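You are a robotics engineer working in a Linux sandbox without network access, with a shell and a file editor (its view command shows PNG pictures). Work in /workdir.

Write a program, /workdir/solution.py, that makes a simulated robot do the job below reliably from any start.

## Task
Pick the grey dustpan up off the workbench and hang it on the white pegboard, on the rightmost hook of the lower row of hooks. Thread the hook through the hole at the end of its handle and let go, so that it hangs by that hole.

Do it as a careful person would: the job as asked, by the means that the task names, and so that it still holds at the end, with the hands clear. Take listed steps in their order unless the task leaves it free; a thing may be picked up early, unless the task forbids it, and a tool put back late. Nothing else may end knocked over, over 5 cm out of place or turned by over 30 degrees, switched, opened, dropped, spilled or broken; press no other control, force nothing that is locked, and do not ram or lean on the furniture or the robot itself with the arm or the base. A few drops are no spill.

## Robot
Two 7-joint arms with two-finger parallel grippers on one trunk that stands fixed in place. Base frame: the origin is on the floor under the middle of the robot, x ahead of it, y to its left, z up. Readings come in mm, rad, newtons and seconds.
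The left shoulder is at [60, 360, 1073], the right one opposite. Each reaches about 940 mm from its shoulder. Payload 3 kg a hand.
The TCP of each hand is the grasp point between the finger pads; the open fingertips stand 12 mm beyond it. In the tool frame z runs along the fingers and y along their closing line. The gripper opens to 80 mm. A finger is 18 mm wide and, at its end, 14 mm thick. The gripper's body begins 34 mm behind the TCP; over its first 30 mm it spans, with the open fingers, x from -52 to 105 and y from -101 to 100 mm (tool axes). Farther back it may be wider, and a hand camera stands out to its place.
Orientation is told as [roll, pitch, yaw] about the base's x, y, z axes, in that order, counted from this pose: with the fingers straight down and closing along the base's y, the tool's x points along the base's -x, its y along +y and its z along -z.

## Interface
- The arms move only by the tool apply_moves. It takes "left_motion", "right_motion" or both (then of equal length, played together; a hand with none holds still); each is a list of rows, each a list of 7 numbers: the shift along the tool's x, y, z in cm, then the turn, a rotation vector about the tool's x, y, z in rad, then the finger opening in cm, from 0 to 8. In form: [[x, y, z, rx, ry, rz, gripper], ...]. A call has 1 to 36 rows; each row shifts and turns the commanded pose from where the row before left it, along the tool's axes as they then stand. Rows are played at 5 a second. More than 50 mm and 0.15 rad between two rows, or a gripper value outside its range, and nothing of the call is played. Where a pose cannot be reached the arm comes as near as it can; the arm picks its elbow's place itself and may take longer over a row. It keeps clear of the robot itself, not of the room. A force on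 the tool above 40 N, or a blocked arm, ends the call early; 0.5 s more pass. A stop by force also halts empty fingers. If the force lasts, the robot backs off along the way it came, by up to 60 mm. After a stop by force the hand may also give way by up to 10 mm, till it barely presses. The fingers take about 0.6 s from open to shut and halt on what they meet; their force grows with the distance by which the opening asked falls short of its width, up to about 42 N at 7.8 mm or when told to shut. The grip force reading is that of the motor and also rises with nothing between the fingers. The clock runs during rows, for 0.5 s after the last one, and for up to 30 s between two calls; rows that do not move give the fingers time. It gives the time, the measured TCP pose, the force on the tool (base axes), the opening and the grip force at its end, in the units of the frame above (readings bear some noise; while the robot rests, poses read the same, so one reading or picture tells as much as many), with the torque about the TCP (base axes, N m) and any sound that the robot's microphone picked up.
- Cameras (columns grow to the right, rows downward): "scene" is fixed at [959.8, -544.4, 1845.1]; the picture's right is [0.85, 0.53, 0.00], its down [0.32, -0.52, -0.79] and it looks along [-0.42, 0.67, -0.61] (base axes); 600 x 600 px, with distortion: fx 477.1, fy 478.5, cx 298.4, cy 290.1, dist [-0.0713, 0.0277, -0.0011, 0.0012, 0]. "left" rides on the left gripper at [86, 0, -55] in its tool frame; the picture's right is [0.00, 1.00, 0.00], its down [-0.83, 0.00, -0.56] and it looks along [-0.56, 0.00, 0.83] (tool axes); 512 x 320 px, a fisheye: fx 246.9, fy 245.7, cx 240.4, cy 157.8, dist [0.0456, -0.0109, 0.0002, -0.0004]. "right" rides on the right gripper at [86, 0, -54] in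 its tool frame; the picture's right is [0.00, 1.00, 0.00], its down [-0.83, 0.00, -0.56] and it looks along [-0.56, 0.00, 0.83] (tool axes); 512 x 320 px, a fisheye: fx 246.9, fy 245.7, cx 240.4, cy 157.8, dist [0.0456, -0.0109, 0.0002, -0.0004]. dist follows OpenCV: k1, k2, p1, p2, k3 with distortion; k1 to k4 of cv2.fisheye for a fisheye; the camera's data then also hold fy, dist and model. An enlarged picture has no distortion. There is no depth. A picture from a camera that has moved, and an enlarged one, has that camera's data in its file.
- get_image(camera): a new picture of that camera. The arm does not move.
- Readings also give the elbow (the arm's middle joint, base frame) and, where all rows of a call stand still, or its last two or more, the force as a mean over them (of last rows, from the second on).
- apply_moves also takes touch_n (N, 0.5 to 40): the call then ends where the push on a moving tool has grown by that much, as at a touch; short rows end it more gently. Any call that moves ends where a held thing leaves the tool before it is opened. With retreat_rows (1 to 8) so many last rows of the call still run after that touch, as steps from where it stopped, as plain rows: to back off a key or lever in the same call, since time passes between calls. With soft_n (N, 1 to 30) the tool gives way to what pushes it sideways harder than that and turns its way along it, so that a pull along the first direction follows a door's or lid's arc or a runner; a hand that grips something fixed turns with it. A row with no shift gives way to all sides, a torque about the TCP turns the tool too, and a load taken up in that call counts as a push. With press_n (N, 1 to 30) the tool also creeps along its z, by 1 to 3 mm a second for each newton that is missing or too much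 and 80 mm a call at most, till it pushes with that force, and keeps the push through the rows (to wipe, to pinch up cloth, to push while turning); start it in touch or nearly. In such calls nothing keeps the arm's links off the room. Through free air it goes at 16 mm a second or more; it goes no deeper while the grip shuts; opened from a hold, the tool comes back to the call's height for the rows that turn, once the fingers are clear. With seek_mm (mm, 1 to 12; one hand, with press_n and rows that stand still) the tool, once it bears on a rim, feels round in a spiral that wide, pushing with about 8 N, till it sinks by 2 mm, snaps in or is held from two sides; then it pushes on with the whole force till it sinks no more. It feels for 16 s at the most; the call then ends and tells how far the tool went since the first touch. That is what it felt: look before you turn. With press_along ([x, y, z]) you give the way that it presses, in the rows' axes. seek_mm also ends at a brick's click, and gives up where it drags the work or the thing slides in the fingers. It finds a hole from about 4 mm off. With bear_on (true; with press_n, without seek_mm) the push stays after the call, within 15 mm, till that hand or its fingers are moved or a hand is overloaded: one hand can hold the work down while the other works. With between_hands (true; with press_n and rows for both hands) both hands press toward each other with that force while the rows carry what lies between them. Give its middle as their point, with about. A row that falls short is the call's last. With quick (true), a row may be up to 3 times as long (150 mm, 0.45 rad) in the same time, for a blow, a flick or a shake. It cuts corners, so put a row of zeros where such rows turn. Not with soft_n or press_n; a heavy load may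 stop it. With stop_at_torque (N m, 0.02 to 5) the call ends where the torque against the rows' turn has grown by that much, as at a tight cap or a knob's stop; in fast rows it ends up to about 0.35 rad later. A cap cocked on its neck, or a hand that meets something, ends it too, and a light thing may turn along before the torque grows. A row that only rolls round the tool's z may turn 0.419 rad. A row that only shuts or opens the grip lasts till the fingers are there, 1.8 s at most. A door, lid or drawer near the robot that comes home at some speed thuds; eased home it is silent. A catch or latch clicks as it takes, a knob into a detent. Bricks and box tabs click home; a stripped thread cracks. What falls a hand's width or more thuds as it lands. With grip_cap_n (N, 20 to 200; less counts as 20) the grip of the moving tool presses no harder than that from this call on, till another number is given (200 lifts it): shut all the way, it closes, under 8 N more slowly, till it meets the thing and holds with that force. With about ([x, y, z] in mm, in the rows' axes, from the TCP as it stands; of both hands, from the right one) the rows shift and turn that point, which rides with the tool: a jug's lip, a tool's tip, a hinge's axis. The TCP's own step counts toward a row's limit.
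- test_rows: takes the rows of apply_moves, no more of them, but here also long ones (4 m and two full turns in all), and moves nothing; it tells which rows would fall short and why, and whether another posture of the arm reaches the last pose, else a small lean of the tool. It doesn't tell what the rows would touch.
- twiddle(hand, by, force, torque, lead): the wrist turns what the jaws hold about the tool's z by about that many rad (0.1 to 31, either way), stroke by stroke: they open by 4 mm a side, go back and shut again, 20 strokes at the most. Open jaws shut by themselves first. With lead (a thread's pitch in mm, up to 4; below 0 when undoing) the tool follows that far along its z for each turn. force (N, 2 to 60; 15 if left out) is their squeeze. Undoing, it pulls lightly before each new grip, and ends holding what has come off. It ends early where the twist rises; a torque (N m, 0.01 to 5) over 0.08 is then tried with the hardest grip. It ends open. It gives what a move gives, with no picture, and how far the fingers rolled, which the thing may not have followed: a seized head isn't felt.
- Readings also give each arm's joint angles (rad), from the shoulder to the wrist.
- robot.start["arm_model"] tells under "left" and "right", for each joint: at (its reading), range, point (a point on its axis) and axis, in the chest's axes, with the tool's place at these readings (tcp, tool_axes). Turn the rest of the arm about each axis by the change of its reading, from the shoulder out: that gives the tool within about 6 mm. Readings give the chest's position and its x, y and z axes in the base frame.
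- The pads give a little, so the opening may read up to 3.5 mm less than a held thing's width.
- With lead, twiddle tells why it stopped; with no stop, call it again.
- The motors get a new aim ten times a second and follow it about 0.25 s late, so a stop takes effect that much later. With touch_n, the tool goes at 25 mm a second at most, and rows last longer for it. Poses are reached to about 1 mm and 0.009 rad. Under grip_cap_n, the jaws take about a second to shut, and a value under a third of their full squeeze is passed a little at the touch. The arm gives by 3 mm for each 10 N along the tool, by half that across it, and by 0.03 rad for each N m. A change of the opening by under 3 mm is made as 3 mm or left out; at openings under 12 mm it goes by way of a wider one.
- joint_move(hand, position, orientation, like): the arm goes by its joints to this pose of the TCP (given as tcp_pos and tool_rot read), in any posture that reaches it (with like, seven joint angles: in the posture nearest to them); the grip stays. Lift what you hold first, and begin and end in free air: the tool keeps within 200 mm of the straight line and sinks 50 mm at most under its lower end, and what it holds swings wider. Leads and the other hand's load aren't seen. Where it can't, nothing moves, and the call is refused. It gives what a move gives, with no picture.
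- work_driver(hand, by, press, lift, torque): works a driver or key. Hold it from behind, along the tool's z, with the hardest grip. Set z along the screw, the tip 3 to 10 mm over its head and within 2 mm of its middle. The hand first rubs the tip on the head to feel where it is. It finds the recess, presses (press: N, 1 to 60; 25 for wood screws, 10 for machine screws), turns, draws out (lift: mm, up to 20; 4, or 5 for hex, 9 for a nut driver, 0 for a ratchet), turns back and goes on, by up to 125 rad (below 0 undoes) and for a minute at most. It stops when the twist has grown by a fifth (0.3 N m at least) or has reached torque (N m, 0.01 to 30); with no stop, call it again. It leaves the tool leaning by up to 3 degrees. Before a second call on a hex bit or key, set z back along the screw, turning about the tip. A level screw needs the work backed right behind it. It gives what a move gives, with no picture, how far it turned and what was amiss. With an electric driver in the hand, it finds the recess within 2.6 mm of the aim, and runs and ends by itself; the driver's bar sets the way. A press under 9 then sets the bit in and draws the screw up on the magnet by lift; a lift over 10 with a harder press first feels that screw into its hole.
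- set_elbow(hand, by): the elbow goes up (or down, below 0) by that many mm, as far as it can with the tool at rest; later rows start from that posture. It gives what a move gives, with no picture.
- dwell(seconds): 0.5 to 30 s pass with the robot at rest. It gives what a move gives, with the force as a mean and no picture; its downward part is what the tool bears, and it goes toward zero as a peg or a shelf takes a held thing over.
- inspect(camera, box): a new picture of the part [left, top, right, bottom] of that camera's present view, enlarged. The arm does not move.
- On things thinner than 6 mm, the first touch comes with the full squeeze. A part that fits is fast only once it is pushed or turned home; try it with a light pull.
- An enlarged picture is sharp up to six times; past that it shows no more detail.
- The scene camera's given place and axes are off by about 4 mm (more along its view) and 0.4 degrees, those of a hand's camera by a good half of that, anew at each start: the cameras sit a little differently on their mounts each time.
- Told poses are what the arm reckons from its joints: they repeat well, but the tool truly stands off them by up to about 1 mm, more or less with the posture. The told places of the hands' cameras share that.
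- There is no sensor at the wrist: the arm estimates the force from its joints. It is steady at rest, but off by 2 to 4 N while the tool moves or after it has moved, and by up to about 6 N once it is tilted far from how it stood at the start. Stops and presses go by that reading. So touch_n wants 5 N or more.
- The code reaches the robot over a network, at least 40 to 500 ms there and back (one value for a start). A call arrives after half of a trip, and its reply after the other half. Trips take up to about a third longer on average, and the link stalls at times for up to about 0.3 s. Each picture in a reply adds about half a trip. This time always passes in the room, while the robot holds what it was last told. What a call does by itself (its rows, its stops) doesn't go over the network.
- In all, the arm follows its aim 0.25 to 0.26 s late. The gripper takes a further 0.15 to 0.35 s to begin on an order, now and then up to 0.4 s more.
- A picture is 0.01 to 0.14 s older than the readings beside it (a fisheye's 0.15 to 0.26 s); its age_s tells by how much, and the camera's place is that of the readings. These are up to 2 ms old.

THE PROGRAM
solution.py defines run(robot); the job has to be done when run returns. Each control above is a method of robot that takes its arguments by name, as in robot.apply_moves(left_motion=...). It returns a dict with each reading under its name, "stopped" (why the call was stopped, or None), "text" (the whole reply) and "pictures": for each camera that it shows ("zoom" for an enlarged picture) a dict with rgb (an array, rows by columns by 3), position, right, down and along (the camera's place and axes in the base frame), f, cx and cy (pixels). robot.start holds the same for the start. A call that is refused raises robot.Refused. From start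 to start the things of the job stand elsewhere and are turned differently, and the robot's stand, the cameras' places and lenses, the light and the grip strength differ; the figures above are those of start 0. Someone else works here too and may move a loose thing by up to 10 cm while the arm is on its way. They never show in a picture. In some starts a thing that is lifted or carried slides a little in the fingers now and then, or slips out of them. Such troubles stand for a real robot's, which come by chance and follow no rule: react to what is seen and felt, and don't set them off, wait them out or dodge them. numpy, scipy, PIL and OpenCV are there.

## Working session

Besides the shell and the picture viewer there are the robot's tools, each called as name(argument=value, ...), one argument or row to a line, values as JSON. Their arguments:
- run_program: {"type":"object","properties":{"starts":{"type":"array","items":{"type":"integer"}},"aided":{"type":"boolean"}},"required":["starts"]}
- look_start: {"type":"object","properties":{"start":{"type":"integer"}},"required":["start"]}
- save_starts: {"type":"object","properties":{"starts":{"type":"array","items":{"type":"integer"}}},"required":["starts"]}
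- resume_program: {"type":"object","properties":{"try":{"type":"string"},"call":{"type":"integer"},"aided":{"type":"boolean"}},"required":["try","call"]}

Start 0 reads:
time_s: 0.0
left_tcp_pos: [336.1, 349.6, 1473.3]
left_tool_rot: [0.0, 0.0, 0.0]
left_ft_force: [0.0, 0.0, 0.0]
left_ft_torque: [0.0, 0.0, 0.0]
left_gripper_width: 79.9
left_gripper_force: 0.1
left_joint angles: [0.08, -0.492, -0.021, 1.443, -0.012, 2.19, 0.056]
left_elbow: [-16.2, 368.1, 1390.0]
right_tcp_pos: [334.9, 24.6, 1472.3]
right_tool_rot: [-0.003, 0.003, 0.002]
right_ft_force: [0.0, 0.0, 0.0]
right_ft_torque: [0.0, 0.0, 0.0]
right_gripper_width: 79.9
right_gripper_force: 0.0
right_joint angles: [0.831, 0.265, 0.204, 0.555, -0.072, 2.328, 0.977]
right_elbow: [156.4, -230.0, 1357.1]
chest position: [-0.0, 0.1, 1073.1]
chest axes: [[1.0, 0.0, 0.0], [0.0, 1.0, 0.0], [0.0, 0.0, 1.0]]
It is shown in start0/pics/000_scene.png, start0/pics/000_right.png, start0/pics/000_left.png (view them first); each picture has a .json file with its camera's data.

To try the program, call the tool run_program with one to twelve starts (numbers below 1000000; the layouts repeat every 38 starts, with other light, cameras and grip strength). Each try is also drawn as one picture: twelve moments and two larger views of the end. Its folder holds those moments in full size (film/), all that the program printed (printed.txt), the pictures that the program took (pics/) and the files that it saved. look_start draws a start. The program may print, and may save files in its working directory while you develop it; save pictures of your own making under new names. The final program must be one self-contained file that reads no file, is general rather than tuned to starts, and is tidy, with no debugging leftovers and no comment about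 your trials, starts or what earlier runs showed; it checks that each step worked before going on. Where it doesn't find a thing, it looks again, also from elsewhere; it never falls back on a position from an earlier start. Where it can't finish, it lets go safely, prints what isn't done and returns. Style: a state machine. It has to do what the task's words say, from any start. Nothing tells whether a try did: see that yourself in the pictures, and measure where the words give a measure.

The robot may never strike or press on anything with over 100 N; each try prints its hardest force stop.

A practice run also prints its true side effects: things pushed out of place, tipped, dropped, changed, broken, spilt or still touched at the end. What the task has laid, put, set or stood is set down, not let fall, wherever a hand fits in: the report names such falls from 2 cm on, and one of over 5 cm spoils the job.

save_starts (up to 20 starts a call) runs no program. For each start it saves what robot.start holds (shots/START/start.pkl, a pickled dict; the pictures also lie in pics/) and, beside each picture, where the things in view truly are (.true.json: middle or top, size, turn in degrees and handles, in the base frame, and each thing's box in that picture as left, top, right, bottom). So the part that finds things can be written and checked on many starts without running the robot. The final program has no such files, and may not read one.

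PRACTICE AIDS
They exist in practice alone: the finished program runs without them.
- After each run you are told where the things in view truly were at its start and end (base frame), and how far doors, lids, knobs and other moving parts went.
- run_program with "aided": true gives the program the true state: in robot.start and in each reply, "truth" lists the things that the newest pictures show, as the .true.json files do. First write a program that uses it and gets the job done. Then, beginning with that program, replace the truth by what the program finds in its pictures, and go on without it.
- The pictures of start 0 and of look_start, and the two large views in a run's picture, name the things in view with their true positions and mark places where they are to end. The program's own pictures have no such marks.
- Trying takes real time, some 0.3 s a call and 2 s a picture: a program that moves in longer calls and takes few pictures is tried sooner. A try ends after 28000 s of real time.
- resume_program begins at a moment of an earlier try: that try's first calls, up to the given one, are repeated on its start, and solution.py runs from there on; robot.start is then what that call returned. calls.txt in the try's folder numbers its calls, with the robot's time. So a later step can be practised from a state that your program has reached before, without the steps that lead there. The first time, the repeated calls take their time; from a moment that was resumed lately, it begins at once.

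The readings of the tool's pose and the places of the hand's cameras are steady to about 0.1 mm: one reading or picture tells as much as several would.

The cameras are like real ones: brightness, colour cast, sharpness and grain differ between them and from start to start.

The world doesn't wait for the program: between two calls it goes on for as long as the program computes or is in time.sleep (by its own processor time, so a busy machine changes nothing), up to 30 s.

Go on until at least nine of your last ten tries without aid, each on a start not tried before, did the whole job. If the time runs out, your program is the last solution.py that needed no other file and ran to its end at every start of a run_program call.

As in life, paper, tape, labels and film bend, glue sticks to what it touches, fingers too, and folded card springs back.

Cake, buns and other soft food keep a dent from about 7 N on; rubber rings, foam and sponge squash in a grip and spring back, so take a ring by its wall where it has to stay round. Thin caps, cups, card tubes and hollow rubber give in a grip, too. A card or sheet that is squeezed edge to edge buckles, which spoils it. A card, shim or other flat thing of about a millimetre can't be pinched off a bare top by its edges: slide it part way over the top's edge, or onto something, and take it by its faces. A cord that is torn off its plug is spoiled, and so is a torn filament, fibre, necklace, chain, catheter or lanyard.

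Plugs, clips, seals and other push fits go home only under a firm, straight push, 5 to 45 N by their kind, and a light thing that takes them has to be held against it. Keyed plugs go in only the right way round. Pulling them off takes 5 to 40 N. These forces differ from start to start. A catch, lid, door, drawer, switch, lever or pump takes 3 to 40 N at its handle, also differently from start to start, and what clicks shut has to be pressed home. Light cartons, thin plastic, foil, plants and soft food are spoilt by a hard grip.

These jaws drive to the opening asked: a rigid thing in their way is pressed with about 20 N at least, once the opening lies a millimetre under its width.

```bash
cd /workdir; ls -laR . | head -50; cat start0/pics/*.json; nproc; python3 -c "import cv2, scipy, numpy; print(cv2.__version__, scipy.__version__, numpy.__version__)"
```

```text
.:
total 16
drwxr-xr-x  4 agent agent 4096 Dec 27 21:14 .
drwxr-xr-x 22 root  root  4096 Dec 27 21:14 ..
drwxr-xr-x  2 agent agent 4096 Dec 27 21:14 pics
drwxr-xr-x  3 agent agent 4096 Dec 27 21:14 start0

./pics:
total 8
drwxr-xr-x 2 agent agent 4096 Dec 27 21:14 .
drwxr-xr-x 4 agent agent 4096 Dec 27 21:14 ..

./start0:
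total 12
drwxr-xr-x 3 agent agent 4096 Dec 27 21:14 .
drwxr-xr-x 4 agent agent 4096 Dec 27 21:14 ..
drwxr-xr-x 2 agent agent 4096 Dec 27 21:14 pics

./start0/pics:
total 916
drwxr-xr-x 2 agent agent   4096 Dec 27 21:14 .
drwxr-xr-x 3 agent agent   4096 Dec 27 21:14 ..
-rw-r--r-- 1 agent agent    272 Jan  1  1970 000_left.json
-rw-r--r-- 1 agent agent 242989 Jan  1  1970 000_left.png
-rw-r--r-- 1 agent agent    271 Jan  1  1970 000_right.json
-rw-r--r-- 1 agent agent 219893 Jan  1  1970 000_right.png
-rw-r--r-- 1 agent agent    275 Jan  1  1970 000_scene.json
-rw-r--r-- 1 agent agent 449071 Jan  1  1970 000_scene.png
{"position": [250.9, 350.0, 1527.7], "right": [-0.0012, 1.0, -0.0021], "down": [0.8279, 0.0022, 0.5609], "along": [0.5609, -0.0011, -0.8279], "f": 246.9, "cx": 240.4, "cy": 157.8, "fy": 245.7, "dist": [0.0456, -0.0109, 0.0002, -0.0004], "model": "fisheye", "age_s": 0.228}{"position": [249.4, 24.9, 1526.5], "right": [-0.0021, 1.0, -0.0045], "down": [0.8292, 0.0042, 0.5589], "along": [0.5589, -0.0026, -0.8292], "f": 246.9, "cx": 240.4, "cy": 157.8, "fy": 245.7, "dist": [0.0456, -0.0109, 0.0002, -0.0004], "model": "fisheye", "age_s": 0.202}{"position": [959.8, -544.4, 1845.1], "right": [0.8478, 0.5303, 0.0], "down": [0.3231, -0.5166, -0.7929], "along": [-0.4205, 0.6723, -0.6093], "f": 477.1, "cx": 298.4, "cy": 290.1, "fy": 478.5, "dist": [-0.0713, 0.0277, -0.0011, 0.0012, 0], "model": "radial", "age_s": 0.104}2
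4.12.0 1.16.1 2.3.5
```

View /workdir/start0/pics/000_scene.png

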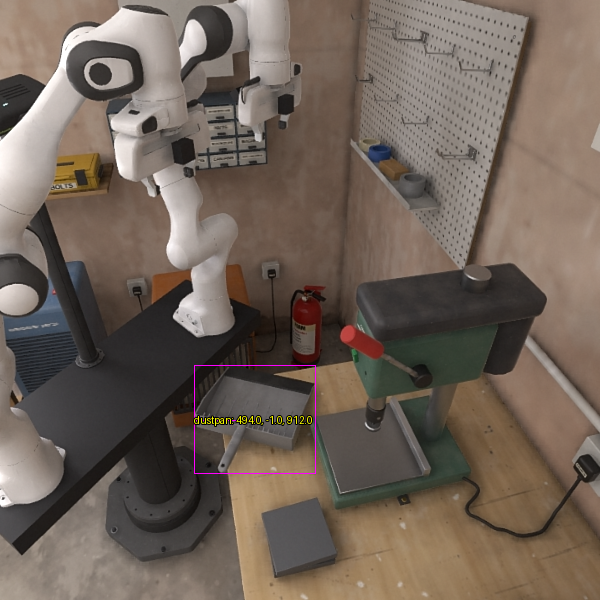

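View /workdir/start0/pics/000_right.png

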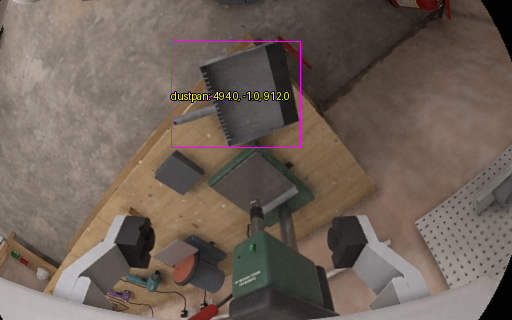

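View /workdir/start0/pics/000_left.png

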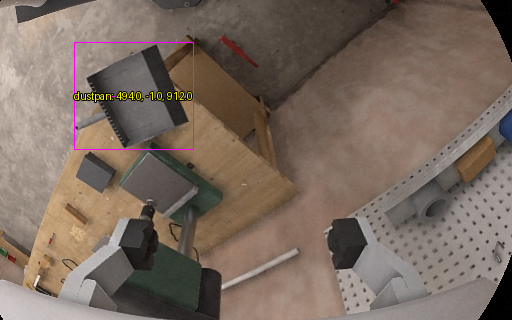

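save_starts(
  starts=[0,1,2,3,4,5,6,7,8,9,10,11,12,13,14,15,16,17,18,19],
)

```text
shots/0: start.pkl, pics/000_scene.true.json, pics/000_right.true.json, pics/000_left.true.json
shots/1: start.pkl, pics/000_scene.true.json, pics/000_right.true.json, pics/000_left.true.json
shots/2: start.pkl, pics/000_scene.true.json, pics/000_right.true.json, pics/000_left.true.json
shots/3: start.pkl, pics/000_scene.true.json, pics/000_right.true.json, pics/000_left.true.json
shots/4: start.pkl, pics/000_scene.true.json, pics/000_right.true.json, pics/000_left.true.json
shots/5: start.pkl, pics/000_scene.true.json, pics/000_right.true.json, pics/000_left.true.json
shots/6: start.pkl, pics/000_scene.true.json, pics/000_right.true.json, pics/000_left.true.json
shots/7: start.pkl, pics/000_scene.true.json, pics/000_right.true.json, pics/000_left.true.json
shots/8: start.pkl, pics/000_scene.true.json, pics/000_right.true.json, pics/000_left.true.json
shots/9: start.pkl, pics/000_scene.true.json, pics/000_right.true.json, pics/000_left.true.json
shots/10: start.pkl, pics/000_scene.true.json, pics/000_right.true.json, pics/000_left.true.json
shots/11: start.pkl, pics/000_scene.true.json, pics/000_right.true.json, pics/000_left.true.json
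shots/12: start.pkl, pics/000_scene.true.json, pics/000_right.true.json, pics/000_left.true.json
shots/13: start.pkl, pics/000_scene.true.json, pics/000_right.true.json, pics/000_left.true.json
shots/14: start.pkl, pics/000_scene.true.json, pics/000_right.true.json, pics/000_left.true.json
shots/15: start.pkl, pics/000_scene.true.json, pics/000_right.true.json, pics/000_left.true.json
shots/16: start.pkl, pics/000_scene.true.json, pics/000_right.true.json, pics/000_left.true.json
shots/17: start.pkl, pics/000_scene.true.json, pics/000_right.true.json, pics/000_left.true.json
shots/18: start.pkl, pics/000_scene.true.json, pics/000_right.true.json, pics/000_left.true.json
shots/19: start.pkl, pics/000_scene.true.json, pics/000_right.true.json, pics/000_left.true.json
```

look_start(
  start=1,
)

```text
time_s: 0.0
left_tcp_pos: [225.2, 343.7, 1473.4]
left_tool_rot: [0.0, 0.0, 0.0]
left_ft_force: [0.0, 0.0, 0.0]
left_ft_torque: [0.0, 0.0, 0.0]
left_gripper_width: 80.0
left_gripper_force: 0.1
left_joint angles: [0.026, -0.74, 0.021, 1.576, 0.019, 2.306, 0.056]
left_elbow: [-92.0, 362.1, 1362.1]
right_tcp_pos: [573.0, -360.3, 1306.2]
right_tool_rot: [-0.002, 0.0, 0.0]
right_ft_force: [0.0, 0.0, 0.0]
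right_ft_torque: [0.0, 0.0, 0.0]
right_gripper_width: 80.0
right_gripper_force: 0.0
right_joint angles: [0.052, -0.101, -0.049, 1.58, -0.005, 1.663, 0.003]
right_elbow: [110.1, -361.2, 1396.1]
chest position: [0.1, -0.1, 1072.9]
chest axes: [[1.0, 0.0, 0.0], [0.0, 1.0, 0.0], [0.0, 0.0, 1.0]]
pictures: runs/002_start1/pics/000_scene.png, runs/002_start1/pics/000_right.png, runs/002_start1/pics/000_left.png
```

save_starts(
  starts=[20,21,22,23,24,25,26,27,28,29,30,31,32,33,34,35,36,37],
)

```text
shots/20: start.pkl, pics/000_scene.true.json, pics/000_right.true.json, pics/000_left.true.json
shots/21: start.pkl, pics/000_scene.true.json, pics/000_right.true.json, pics/000_left.true.json
shots/22: start.pkl, pics/000_scene.true.json, pics/000_right.true.json, pics/000_left.true.json
shots/23: start.pkl, pics/000_scene.true.json, pics/000_right.true.json, pics/000_left.true.json
shots/24: start.pkl, pics/000_scene.true.json, pics/000_right.true.json, pics/000_left.true.json
shots/25: start.pkl, pics/000_scene.true.json, pics/000_right.true.json, pics/000_left.true.json
shots/26: start.pkl, pics/000_scene.true.json, pics/000_right.true.json, pics/000_left.true.json
shots/27: start.pkl, pics/000_scene.true.json, pics/000_right.true.json, pics/000_left.true.json
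shots/28: start.pkl, pics/000_scene.true.json, pics/000_right.true.json, pics/000_left.true.json
shots/29: start.pkl, pics/000_scene.true.json, pics/000_right.true.json, pics/000_left.true.json
shots/30: start.pkl, pics/000_scene.true.json, pics/000_right.true.json, pics/000_left.true.json
shots/31: start.pkl, pics/000_scene.true.json, pics/000_right.true.json, pics/000_left.true.json
shots/32: start.pkl, pics/000_scene.true.json, pics/000_right.true.json, pics/000_left.true.json
shots/33: start.pkl, pics/000_scene.true.json, pics/000_right.true.json, pics/000_left.true.json
shots/34: start.pkl, pics/000_scene.true.json, pics/000_right.true.json, pics/000_left.true.json
shots/35: start.pkl, pics/000_scene.true.json, pics/000_right.true.json, pics/000_left.true.json
shots/36: start.pkl, pics/000_scene.true.json, pics/000_right.true.json, pics/000_left.true.json
shots/37: start.pkl, pics/000_scene.true.json, pics/000_right.true.json, pics/000_left.true.json
```

```bash
cd /workdir; ls . runs runs/* shots/0 shots/0/pics; for f in shots/0/pics/*.true.json; do echo $f; cat $f; echo; done; python3 -c "
import pickle
d=pickle.load(open('shots/0/start.pkl','rb'))
for k,v in d.items():
    if k=='pictures':
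        for c,p in v.items(): print(c,{a:(b if a!='rgb' else b.shape) for a,b in p.items()})
    else: print(k,':',v)
"
```

```text
.:
pics
runs
shots
start0

runs:
002_start1

runs/002_start1:
pics

shots/0:
pics
start.pkl

shots/0/pics:
000_left.json
000_left.png
000_left.true.json
000_right.json
000_right.png
000_right.true.json
000_scene.json
000_scene.png
000_scene.true.json
shots/0/pics/000_left.true.json
{"time_s": 0.0, "things": [{"name": "dustpan", "centre": [494.0, -1.0, 912.0], "size": [343.0, 245.0, 64.0], "yaw": 106.0, "tilt": 0, "foot_top_z": [880.0, 944.0], "handles": [[527.0, -115.0, 929.0]], "box": [74, 42, 193, 149]}, {"name": "bottom right pegboard hook", "top": [698.0, 602.0, 1403.0], "size": [6.0, 42.0], "yaw": -45.0}]}
shots/0/pics/000_right.true.json
{"time_s": 0.0, "things": [{"name": "dustpan", "centre": [494.0, -1.0, 912.0], "size": [343.0, 245.0, 64.0], "yaw": 106.0, "tilt": 0, "foot_top_z": [880.0, 944.0], "handles": [[527.0, -115.0, 929.0]], "box": [171, 41, 300, 147]}, {"name": "bottom right pegboard hook", "top": [698.0, 602.0, 1403.0], "size": [6.0, 42.0], "yaw": -45.0}]}
shots/0/pics/000_scene.true.json
{"time_s": 0.0, "things": [{"name": "dustpan", "centre": [494.0, -1.0, 912.0], "size": [343.0, 245.0, 64.0], "yaw": 106.0, "tilt": 0, "foot_top_z": [880.0, 944.0], "handles": [[527.0, -115.0, 929.0]], "box": [194, 365, 315, 473]}, {"name": "bottom right pegboard hook", "top": [698.0, 602.0, 1403.0], "size": [6.0, 42.0], "yaw": -45.0}]}
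stopped : None
text : time_s: 0.0
left_tcp_pos: [336.1, 349.6, 1473.3]
left_tool_rot: [0.0, 0.0, 0.0]
left_ft_force: [0.0, 0.0, 0.0]
left_ft_torque: [0.0, 0.0, 0.0]
left_gripper_width: 79.9
left_gripper_force: 0.1
left_joint angles: [0.08, -0.492, -0.021, 1.443, -0.012, 2.19, 0.056]
left_elbow: [-16.2, 368.1, 1390.0]
right_tcp_pos: [334.9, 24.6, 1472.3]
right_tool_rot: [-0.003, 0.003, 0.002]
right_ft_force: [0.0, 0.0, 0.0]
right_ft_torque: [0.0, 0.0, 0.0]
right_gripper_width: 79.9
right_gripper_force: 0.0
right_joint angles: [0.831, 0.265, 0.204, 0.555, -0.072, 2.328, 0.977]
right_elbow: [156.4, -230.0, 1357.1]
chest position: [-0.0, 0.1, 1073.1]
chest axes: [[1.0, 0.0, 0.0], [0.0, 1.0, 0.0], [0.0, 0.0, 1.0]]
time_s : 0.0
left_tcp_pos : [336.1, 349.6, 1473.3]
left_tool_rot : [0.0, 0.0, 0.0]
left_ft_force : [0.0, 0.0, 0.0]
left_ft_torque : [0.0, 0.0, 0.0]
left_gripper_width : 79.9
left_gripper_force : 0.1
left_joint angles : [0.08, -0.492, -0.021, 1.443, -0.012, 2.19, 0.056]
left_elbow : [-16.2, 368.1, 1390.0]
right_tcp_pos : [334.9, 24.6, 1472.3]
right_tool_rot : [-0.003, 0.003, 0.002]
right_ft_force : [0.0, 0.0, 0.0]
right_ft_torque : [0.0, 0.0, 0.0]
right_gripper_width : 79.9
right_gripper_force : 0.0
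right_joint angles : [0.831, 0.265, 0.204, 0.555, -0.072, 2.328, 0.977]
right_elbow : [156.4, -230.0, 1357.1]
chest position : [-0.0, 0.1, 1073.1]
chest axes : [[1.0, 0.0, 0.0], [0.0, 1.0, 0.0], [0.0, 0.0, 1.0]]
scene {'position': array([ 959.8, -544.4, 1845.1]), 'right': array([0.8478, 0.5303, 0.    ]), 'down': array([ 0.3231, -0.5166, -0.7929]), 'along': array([-0.4205,  0.6723, -0.6093]), 'f': 477.1, 'cx': 298.4, 'cy': 290.1, 'fy': 478.5, 'dist': array([-0.0713,  0.0277, -0.0011,  0.0012,  0.    ]), 'model': 'radial', 'age_s': 0.104, 'rgb': (600, 600, 3)}
right {'position': array([ 249.4,   24.9, 1526.5]), 'right': array([-0.0021,  1.    , -0.0045]), 'down': array([0.8292, 0.0042, 0.5589]), 'along': array([ 0.5589, -0.0026, -0.8292]), 'f': 246.9, 'cx': 240.4, 'cy': 157.8, 'fy': 245.7, 'dist': array([ 0.0456, -0.0109,  0.0002, -0.0004]), 'model': 'fisheye', 'age_s': 0.202, 'rgb': (320, 512, 3)}
left {'position': array([ 250.9,  350. , 1527.7]), 'right': array([-0.0012,  1.    , -0.0021]), 'down': array([0.8279, 0.0022, 0.5609]), 'along': array([ 0.5609, -0.0011, -0.8279]), 'f': 246.9, 'cx': 240.4, 'cy': 157.8, 'fy': 245.7, 'dist': array([ 0.0456, -0.0109,  0.0002, -0.0004]), 'model': 'fisheye', 'age_s': 0.228, 'rgb': (320, 512, 3)}
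arm_model : {'left': {'at': [0.08081, -0.49218, -0.02147, 1.44374, -0.01204, 2.18969, 0.05498], 'range': [[-2.86234, 2.86234], [-1.72788, 1.72788], [-2.86234, 2.86234], [0.10472, 3.03687], [-2.86234, 2.86234], [-0.57596, 3.12414], [-3.64774, 2.07694]], 'point': [[60.0, 360.0, 0.0], [60.0, 360.0, 0.0], [-88.8, 372.1, 278.5], [-16.2, 368.0, 317.5], [248.3, 354.5, 607.5], [248.3, 354.5, 607.5], [336.2, 349.6, 500.5]], 'axis': [[0.0, 0.0, -1.0], [0.0808, 0.9967, 0.0], [0.4709, -0.0382, -0.8813], [0.0619, 0.998, -0.0101], [-0.8132, 0.0445, -0.5803], [0.0549, 0.9985, -0.0003], [-0.0002, 0.0003, 1.0]], 'slides': [False, False, False, False, False, False, False], 'tcp': [336.2, 349.6, 400.5], 'tool_axes': [[-1.0, -0.0001, -0.0002], [-0.0001, 1.0, -0.0003], [0.0002, -0.0003, -1.0]]}, 'right': {'at': [0.8306, 0.26581, 0.20351, 0.55501, -0.07191, 2.32827, 0.97686], 'range': [[-2.86234, 2.86234], [-1.72788, 1.72788], [-2.86234, 2.86234], [0.10472, 3.03687], [-2.86234, 2.86234], [-0.57596, 3.12414], [-3.64774, 2.07694]], 'point': [[60.0, -360.0, 0.0], [60.0, -360.0, 0.0], [116.0, -298.7, 304.9], [156.3, -229.9, 283.7], [286.3, -47.9, 606.5], [286.3, -47.9, 606.5], [335.2, 24.8, 499.2]], 'axis': [[0.0, 0.0, 1.0], [-0.7383, 0.6745, 0.0], [0.1772, 0.194, 0.9649], [-0.8546, 0.5166, 0.0531], [0.4078, 0.6044, 0.6844], [-0.8293, 0.5588, 0.0007], [-0.0027, -0.0027, -1.0]], 'slides': [False, False, False, False, False, False, False], 'tcp': [335.0, 24.6, 399.2], 'tool_axes': [[-1.0, -0.0011, 0.0027], [-0.0011, 1.0, -0.0027], [-0.0027, -0.0027, -1.0]]}}
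```

View /workdir/runs/002_start1/pics/000_scene.png

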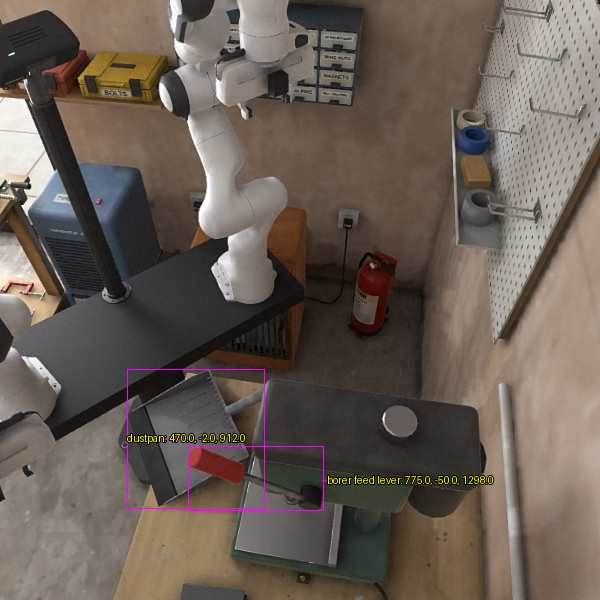

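```bash
cd /workdir; mkdir -p dev; cat > dev/sheet.py <<'E'
import pickle, json, numpy as np, cv2
for s in range(38):
    d=pickle.load(open(f'shots/{s}/start.pkl','rb'))
    T={}
    for c in ('scene','left','right'):
        for t in json.load(open(f'shots/{s}/pics/000_{c}.true.json'))['things']: T[t['name']]=t
    p=T.get('dustpan',{}); h=T.get('bottom right pegboard hook',{})
    print(s,p.get('centre'),p.get('size'),p.get('yaw'),p.get('handles'),'| hook',h.get('top'),h.get('size'),h.get('yaw'),'| L',np.round(d['left_tcp_pos']),'R',np.round(d['right_tcp_pos']),'cam',np.round(d['pictures']['scene']['position']), [n for n in T if n not in('dustpan','bottom right pegboard hook')])
for k in range(0,38,12):
    ims=[]
    for s in range(k,k+12):
        if s<38:
            im=cv2.imread(f'shots/{s}/pics/000_scene.png'); im=cv2.resize(im,(480,480),interpolation=cv2.INTER_AREA); cv2.putText(im,str(s),(5,30),0,1,(0,255,255),2)
        else: im=np.zeros((480,480,3),np.uint8)
        ims.append(im)
    cv2.imwrite(f'dev/sheet{k//12}.jpg',np.vstack([np.hstack(ims[i:i+4]) for i in (0,4,8)]))
E
python3 dev/sheet.py
```

```text
0 [494.0, -1.0, 912.0] [343.0, 245.0, 64.0] 106.0 [[527.0, -115.0, 929.0]] | hook [698.0, 602.0, 1403.0] [6.0, 42.0] -45.0 | L [ 336.  350. 1473.] R [ 335.   25. 1472.] cam [ 960. -544. 1845.] []
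1 [470.0, -2.0, 912.0] [343.0, 245.0, 64.0] -99.0 [[489.0, 115.0, 929.0]] | hook [663.0, 566.0, 1403.0] [6.0, 42.0] -45.0 | L [ 225.  344. 1473.] R [ 573. -360. 1306.] cam [1029. -168. 2064.] ['borer feed lever', 'borer switch']
2 [429.0, -149.0, 912.0] [343.0, 245.0, 64.0] -144.0 [[525.0, -79.0, 929.0]] | hook [627.0, 390.0, 1403.0] [6.0, 42.0] -45.0 | L [ 332.  353. 1474.] R [ 335.  -12. 1474.] cam [1210. -368. 2272.] ['cloth tape reel', 'cork block', 'borer switch', 'masking tape reel']
3 [554.0, 43.0, 912.0] [343.0, 245.0, 64.0] -164.0 [[668.0, 76.0, 930.0]] | hook [698.0, 531.0, 1403.0] [6.0, 42.0] -45.0 | L [ 250.  327. 1495.] R [ 573. -360. 1306.] cam [-250.  496. 2220.] ['borer feed lever', 'borer switch']
4 [595.0, -187.0, 912.0] [343.0, 245.0, 64.0] 178.0 [[713.0, -191.0, 929.0]] | hook [698.0, 531.0, 1403.0] [6.0, 42.0] -45.0 | L [ 326.  360. 1473.] R [ 336.  -13. 1473.] cam [ 924. -806. 1807.] []
5 [511.0, -99.0, 912.0] [343.0, 245.0, 64.0] 173.0 [[629.0, -114.0, 929.0]] | hook [663.0, 566.0, 1403.0] [6.0, 42.0] -45.0 | L [ 322.  361. 1473.] R [ 573. -360. 1306.] cam [ 970. -660. 1826.] ['borer feed lever', 'borer switch']
6 [549.0, 82.0, 912.0] [343.0, 245.0, 64.0] 167.0 [[665.0, 54.0, 929.0]] | hook [734.0, 637.0, 1403.0] [6.0, 42.0] -45.0 | L [ 320.  364. 1474.] R [ 573. -360. 1306.] cam [ 751. -477. 1997.] []
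7 [589.0, 21.0, 912.0] [343.0, 245.0, 64.0] 146.0 [[687.0, -45.0, 929.0]] | hook [769.0, 602.0, 1403.0] [6.0, 42.0] -45.0 | L [ 226.  342. 1474.] R [ 335.   26. 1473.] cam [1198. -352. 1817.] []
8 [275.0, -419.0, 912.0] [343.0, 245.0, 64.0] 83.0 [[260.0, -537.0, 929.0]] | hook [819.0, -168.0, 1403.0] [6.0, 42.0] -90.0 | L [ 335.   29. 1473.] R [ 340. -406. 1473.] cam [ 697. -853. 2046.] ['borer switch', 'borer feed lever', 'borer spindle']
9 [607.0, -42.0, 912.0] [343.0, 245.0, 64.0] -176.0 [[726.0, -35.0, 929.0]] | hook [769.0, 602.0, 1403.0] [6.0, 42.0] -45.0 | L [ 305.  378. 1473.] R [ 335.   13. 1473.] cam [ 806. -528. 2021.] []
10 [433.0, -202.0, 912.0] [343.0, 245.0, 64.0] 98.0 [[448.0, -320.0, 929.0]] | hook [627.0, 389.0, 1403.0] [6.0, 42.0] -45.0 | L [ 284.  295. 1513.] R [ 333.  -43. 1473.] cam [ 686. -580. 2094.] ['cloth tape reel', 'borer switch']
11 [595.0, -57.0, 912.0] [343.0, 245.0, 64.0] 170.0 [[712.0, -77.0, 929.0]] | hook [734.0, 566.0, 1403.0] [6.0, 42.0] -45.0 | L [ 352.  429. 1474.] R [ 574. -361. 1306.] cam [ 904. -700. 1775.] ['borer feed lever', 'borer switch', 'cloth tape reel']
12 [440.0, -260.0, 912.0] [343.0, 245.0, 64.0] -174.0 [[558.0, -248.0, 929.0]] | hook [819.0, -69.0, 1403.0] [6.0, 42.0] -90.0 | L [ 328.   73. 1495.] R [ 343. -226. 1473.] cam [ 744.  430. 1914.] ['borer switch', 'borer feed lever']
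13 [535.0, 120.0, 912.0] [343.0, 245.0, 64.0] -126.0 [[604.0, 216.0, 929.0]] | hook [734.0, 637.0, 1403.0] [6.0, 42.0] -45.0 | L [ 238.  335. 1523.] R [ 573. -360. 1305.] cam [ 989. -315. 2044.] []
14 [509.0, 62.0, 912.0] [343.0, 245.0, 64.0] -114.0 [[558.0, 170.0, 929.0]] | hook [698.0, 602.0, 1403.0] [6.0, 42.0] -45.0 | L [ 233.  337. 1473.] R [ 573. -360. 1306.] cam [1264. -330. 1763.] ['borer feed lever']
15 [430.0, -173.0, 912.0] [343.0, 245.0, 64.0] 117.0 [[484.0, -279.0, 929.0]] | hook [627.0, 390.0, 1403.0] [6.0, 42.0] -45.0 | L [ 342.  344. 1473.] R [ 335.  -22. 1472.] cam [ 586. -824. 1795.] ['cloth tape reel', 'cork block', 'borer switch']
16 [502.0, 95.0, 912.0] [343.0, 245.0, 64.0] -128.0 [[574.0, 189.0, 929.0]] | hook [698.0, 602.0, 1403.0] [6.0, 42.0] -45.0 | L [ 273.  306. 1495.] R [ 573. -360. 1306.] cam [  86.  760. 1814.] ['borer feed lever', 'door offcut']
17 [339.0, -386.0, 912.0] [343.0, 245.0, 64.0] 113.0 [[386.0, -495.0, 929.0]] | hook [869.0, -118.0, 1403.0] [6.0, 42.0] -90.0 | L [ 332.   53. 1474.] R [ 344. -342. 1473.] cam [ 691. -868. 2050.] ['borer switch', 'borer feed lever']
18 [438.0, 38.0, 912.0] [343.0, 245.0, 64.0] -137.0 [[525.0, 120.0, 929.0]] | hook [663.0, 566.0, 1403.0] [6.0, 42.0] -45.0 | L [ 270.  310. 1522.] R [ 335.   21. 1473.] cam [ 838. -423. 1873.] ['borer switch']
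19 [503.0, -101.0, 912.0] [343.0, 245.0, 64.0] -77.0 [[477.0, 15.0, 929.0]] | hook [698.0, 531.0, 1403.0] [6.0, 42.0] -45.0 | L [ 292.  387. 1473.] R [ 336.    2. 1473.] cam [ 716. -751. 1816.] []
20 [608.0, 20.0, 912.0] [343.0, 245.0, 64.0] 156.0 [[716.0, -29.0, 929.0]] | hook [769.0, 602.0, 1403.0] [6.0, 42.0] -45.0 | L [ 263.  315. 1514.] R [ 335.    0. 1473.] cam [1240. -402. 1773.] []
21 [498.0, 34.0, 912.0] [343.0, 245.0, 64.0] 149.0 [[600.0, -27.0, 929.0]] | hook [698.0, 602.0, 1403.0] [6.0, 42.0] -45.0 | L [ 283.  297. 1506.] R [ 336.    4. 1473.] cam [ 846. -509. 1866.] []
22 [496.0, -110.0, 912.0] [343.0, 245.0, 64.0] -54.0 [[427.0, -13.0, 929.0]] | hook [698.0, 460.0, 1403.0] [6.0, 42.0] -45.0 | L [ 322.  362. 1474.] R [ 335.   13. 1473.] cam [ 970. -268. 2078.] ['cloth tape reel', 'cork block']
23 [550.0, -145.0, 912.0] [343.0, 245.0, 64.0] 129.0 [[624.0, -238.0, 929.0]] | hook [698.0, 531.0, 1403.0] [6.0, 42.0] -45.0 | L [ 326.  359. 1474.] R [ 335.   24. 1473.] cam [ 621. -493. 2093.] []
24 [566.0, 19.0, 912.0] [343.0, 245.0, 64.0] -126.0 [[635.0, 116.0, 929.0]] | hook [698.0, 602.0, 1403.0] [6.0, 42.0] -45.0 | L [ 313.  370. 1474.] R [ 335.   24. 1473.] cam [ 784. -412. 1989.] []
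25 [546.0, 30.0, 912.0] [343.0, 245.0, 64.0] 133.0 [[628.0, -56.0, 929.0]] | hook [769.0, 602.0, 1403.0] [6.0, 42.0] -45.0 | L [ 282.  394. 1474.] R [ 334.   30. 1472.] cam [1073. -820. 1889.] []
26 [517.0, -362.0, 912.0] [343.0, 245.0, 64.0] 44.0 [[432.0, -445.0, 929.0]] | hook [627.0, 390.0, 1403.0] [6.0, 42.0] -45.0 | L [ 270.  200. 1509.] R [ 324.  -87. 1473.] cam [1169. -590. 1905.] ['borer switch']
27 [411.0, -116.0, 912.0] [343.0, 245.0, 64.0] 65.0 [[361.0, -223.0, 929.0]] | hook [627.0, 389.0, 1403.0] [6.0, 42.0] -45.0 | L [ 320.  257. 1473.] R [ 335.  -38. 1473.] cam [ 947. -448. 1965.] ['cloth tape reel', 'borer switch']
28 [337.0, -292.0, 912.0] [343.0, 245.0, 64.0] 176.0 [[455.0, -301.0, 929.0]] | hook [819.0, -69.0, 1403.0] [6.0, 42.0] -90.0 | L [ 333.   40. 1474.] R [ 334. -239. 1474.] cam [ 110. -786. 1910.] ['borer switch', 'borer feed lever']
29 [571.0, -117.0, 912.0] [343.0, 245.0, 64.0] 118.0 [[625.0, -222.0, 929.0]] | hook [733.0, 566.0, 1403.0] [6.0, 42.0] -45.0 | L [ 342.  344. 1474.] R [ 335.   24. 1473.] cam [1039. -541. 1944.] []
30 [532.0, 93.0, 912.0] [343.0, 245.0, 64.0] 73.0 [[497.0, -21.0, 929.0]] | hook [734.0, 566.0, 1403.0] [6.0, 42.0] -45.0 | L [ 309.  373. 1473.] R [ 573. -360. 1307.] cam [ 730. -498. 1970.] ['borer feed lever', 'borer switch']
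31 [571.0, 50.0, 912.0] [343.0, 245.0, 64.0] 152.0 [[676.0, -6.0, 929.0]] | hook [734.0, 637.0, 1403.0] [6.0, 42.0] -45.0 | L [ 283.  394. 1495.] R [ 573. -360. 1306.] cam [1064. -276. 2029.] []
32 [532.0, 56.0, 913.0] [343.0, 245.0, 64.0] -153.0 [[638.0, 110.0, 931.0]] | hook [698.0, 602.0, 1403.0] [6.0, 42.0] -45.0 | L [ 181.  283. 1473.] R [ 336.    9. 1473.] cam [1004. -218. 2008.] []
33 [529.0, 110.0, 912.0] [343.0, 245.0, 64.0] -141.0 [[621.0, 185.0, 929.0]] | hook [734.0, 637.0, 1403.0] [6.0, 42.0] -45.0 | L [ 304.  378. 1474.] R [ 573. -360. 1306.] cam [1309. -719. 1986.] []
34 [532.0, 4.0, 912.0] [343.0, 245.0, 64.0] -41.0 [[442.0, 82.0, 929.0]] | hook [769.0, 602.0, 1403.0] [6.0, 42.0] -45.0 | L [ 226.  342. 1474.] R [ 573. -360. 1306.] cam [1273. -388. 1741.] []
35 [595.0, -128.0, 912.0] [343.0, 245.0, 64.0] 155.0 [[703.0, -178.0, 929.0]] | hook [734.0, 566.0, 1403.0] [6.0, 42.0] -45.0 | L [ 342.  344. 1473.] R [ 573. -360. 1306.] cam [ 748. -797. 1766.] ['borer feed lever', 'borer switch']
36 [311.0, -347.0, 912.0] [343.0, 245.0, 64.0] 114.0 [[358.0, -456.0, 929.0]] | hook [819.0, -69.0, 1403.0] [6.0, 42.0] -90.0 | L [ 328.   74. 1474.] R [ 362. -323. 1473.] cam [ 779.  545. 1782.] ['borer switch', 'borer feed lever', 'borer spindle']
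37 [392.0, -362.0, 912.0] [343.0, 245.0, 64.0] 9.0 [[275.0, -380.0, 929.0]] | hook [819.0, -168.0, 1403.0] [6.0, 42.0] -90.0 | L [ 3.360e+02 -1.000e+00  1.473e+03] R [ 313. -265. 1473.] cam [ 440. -956. 1911.] ['borer switch']
```

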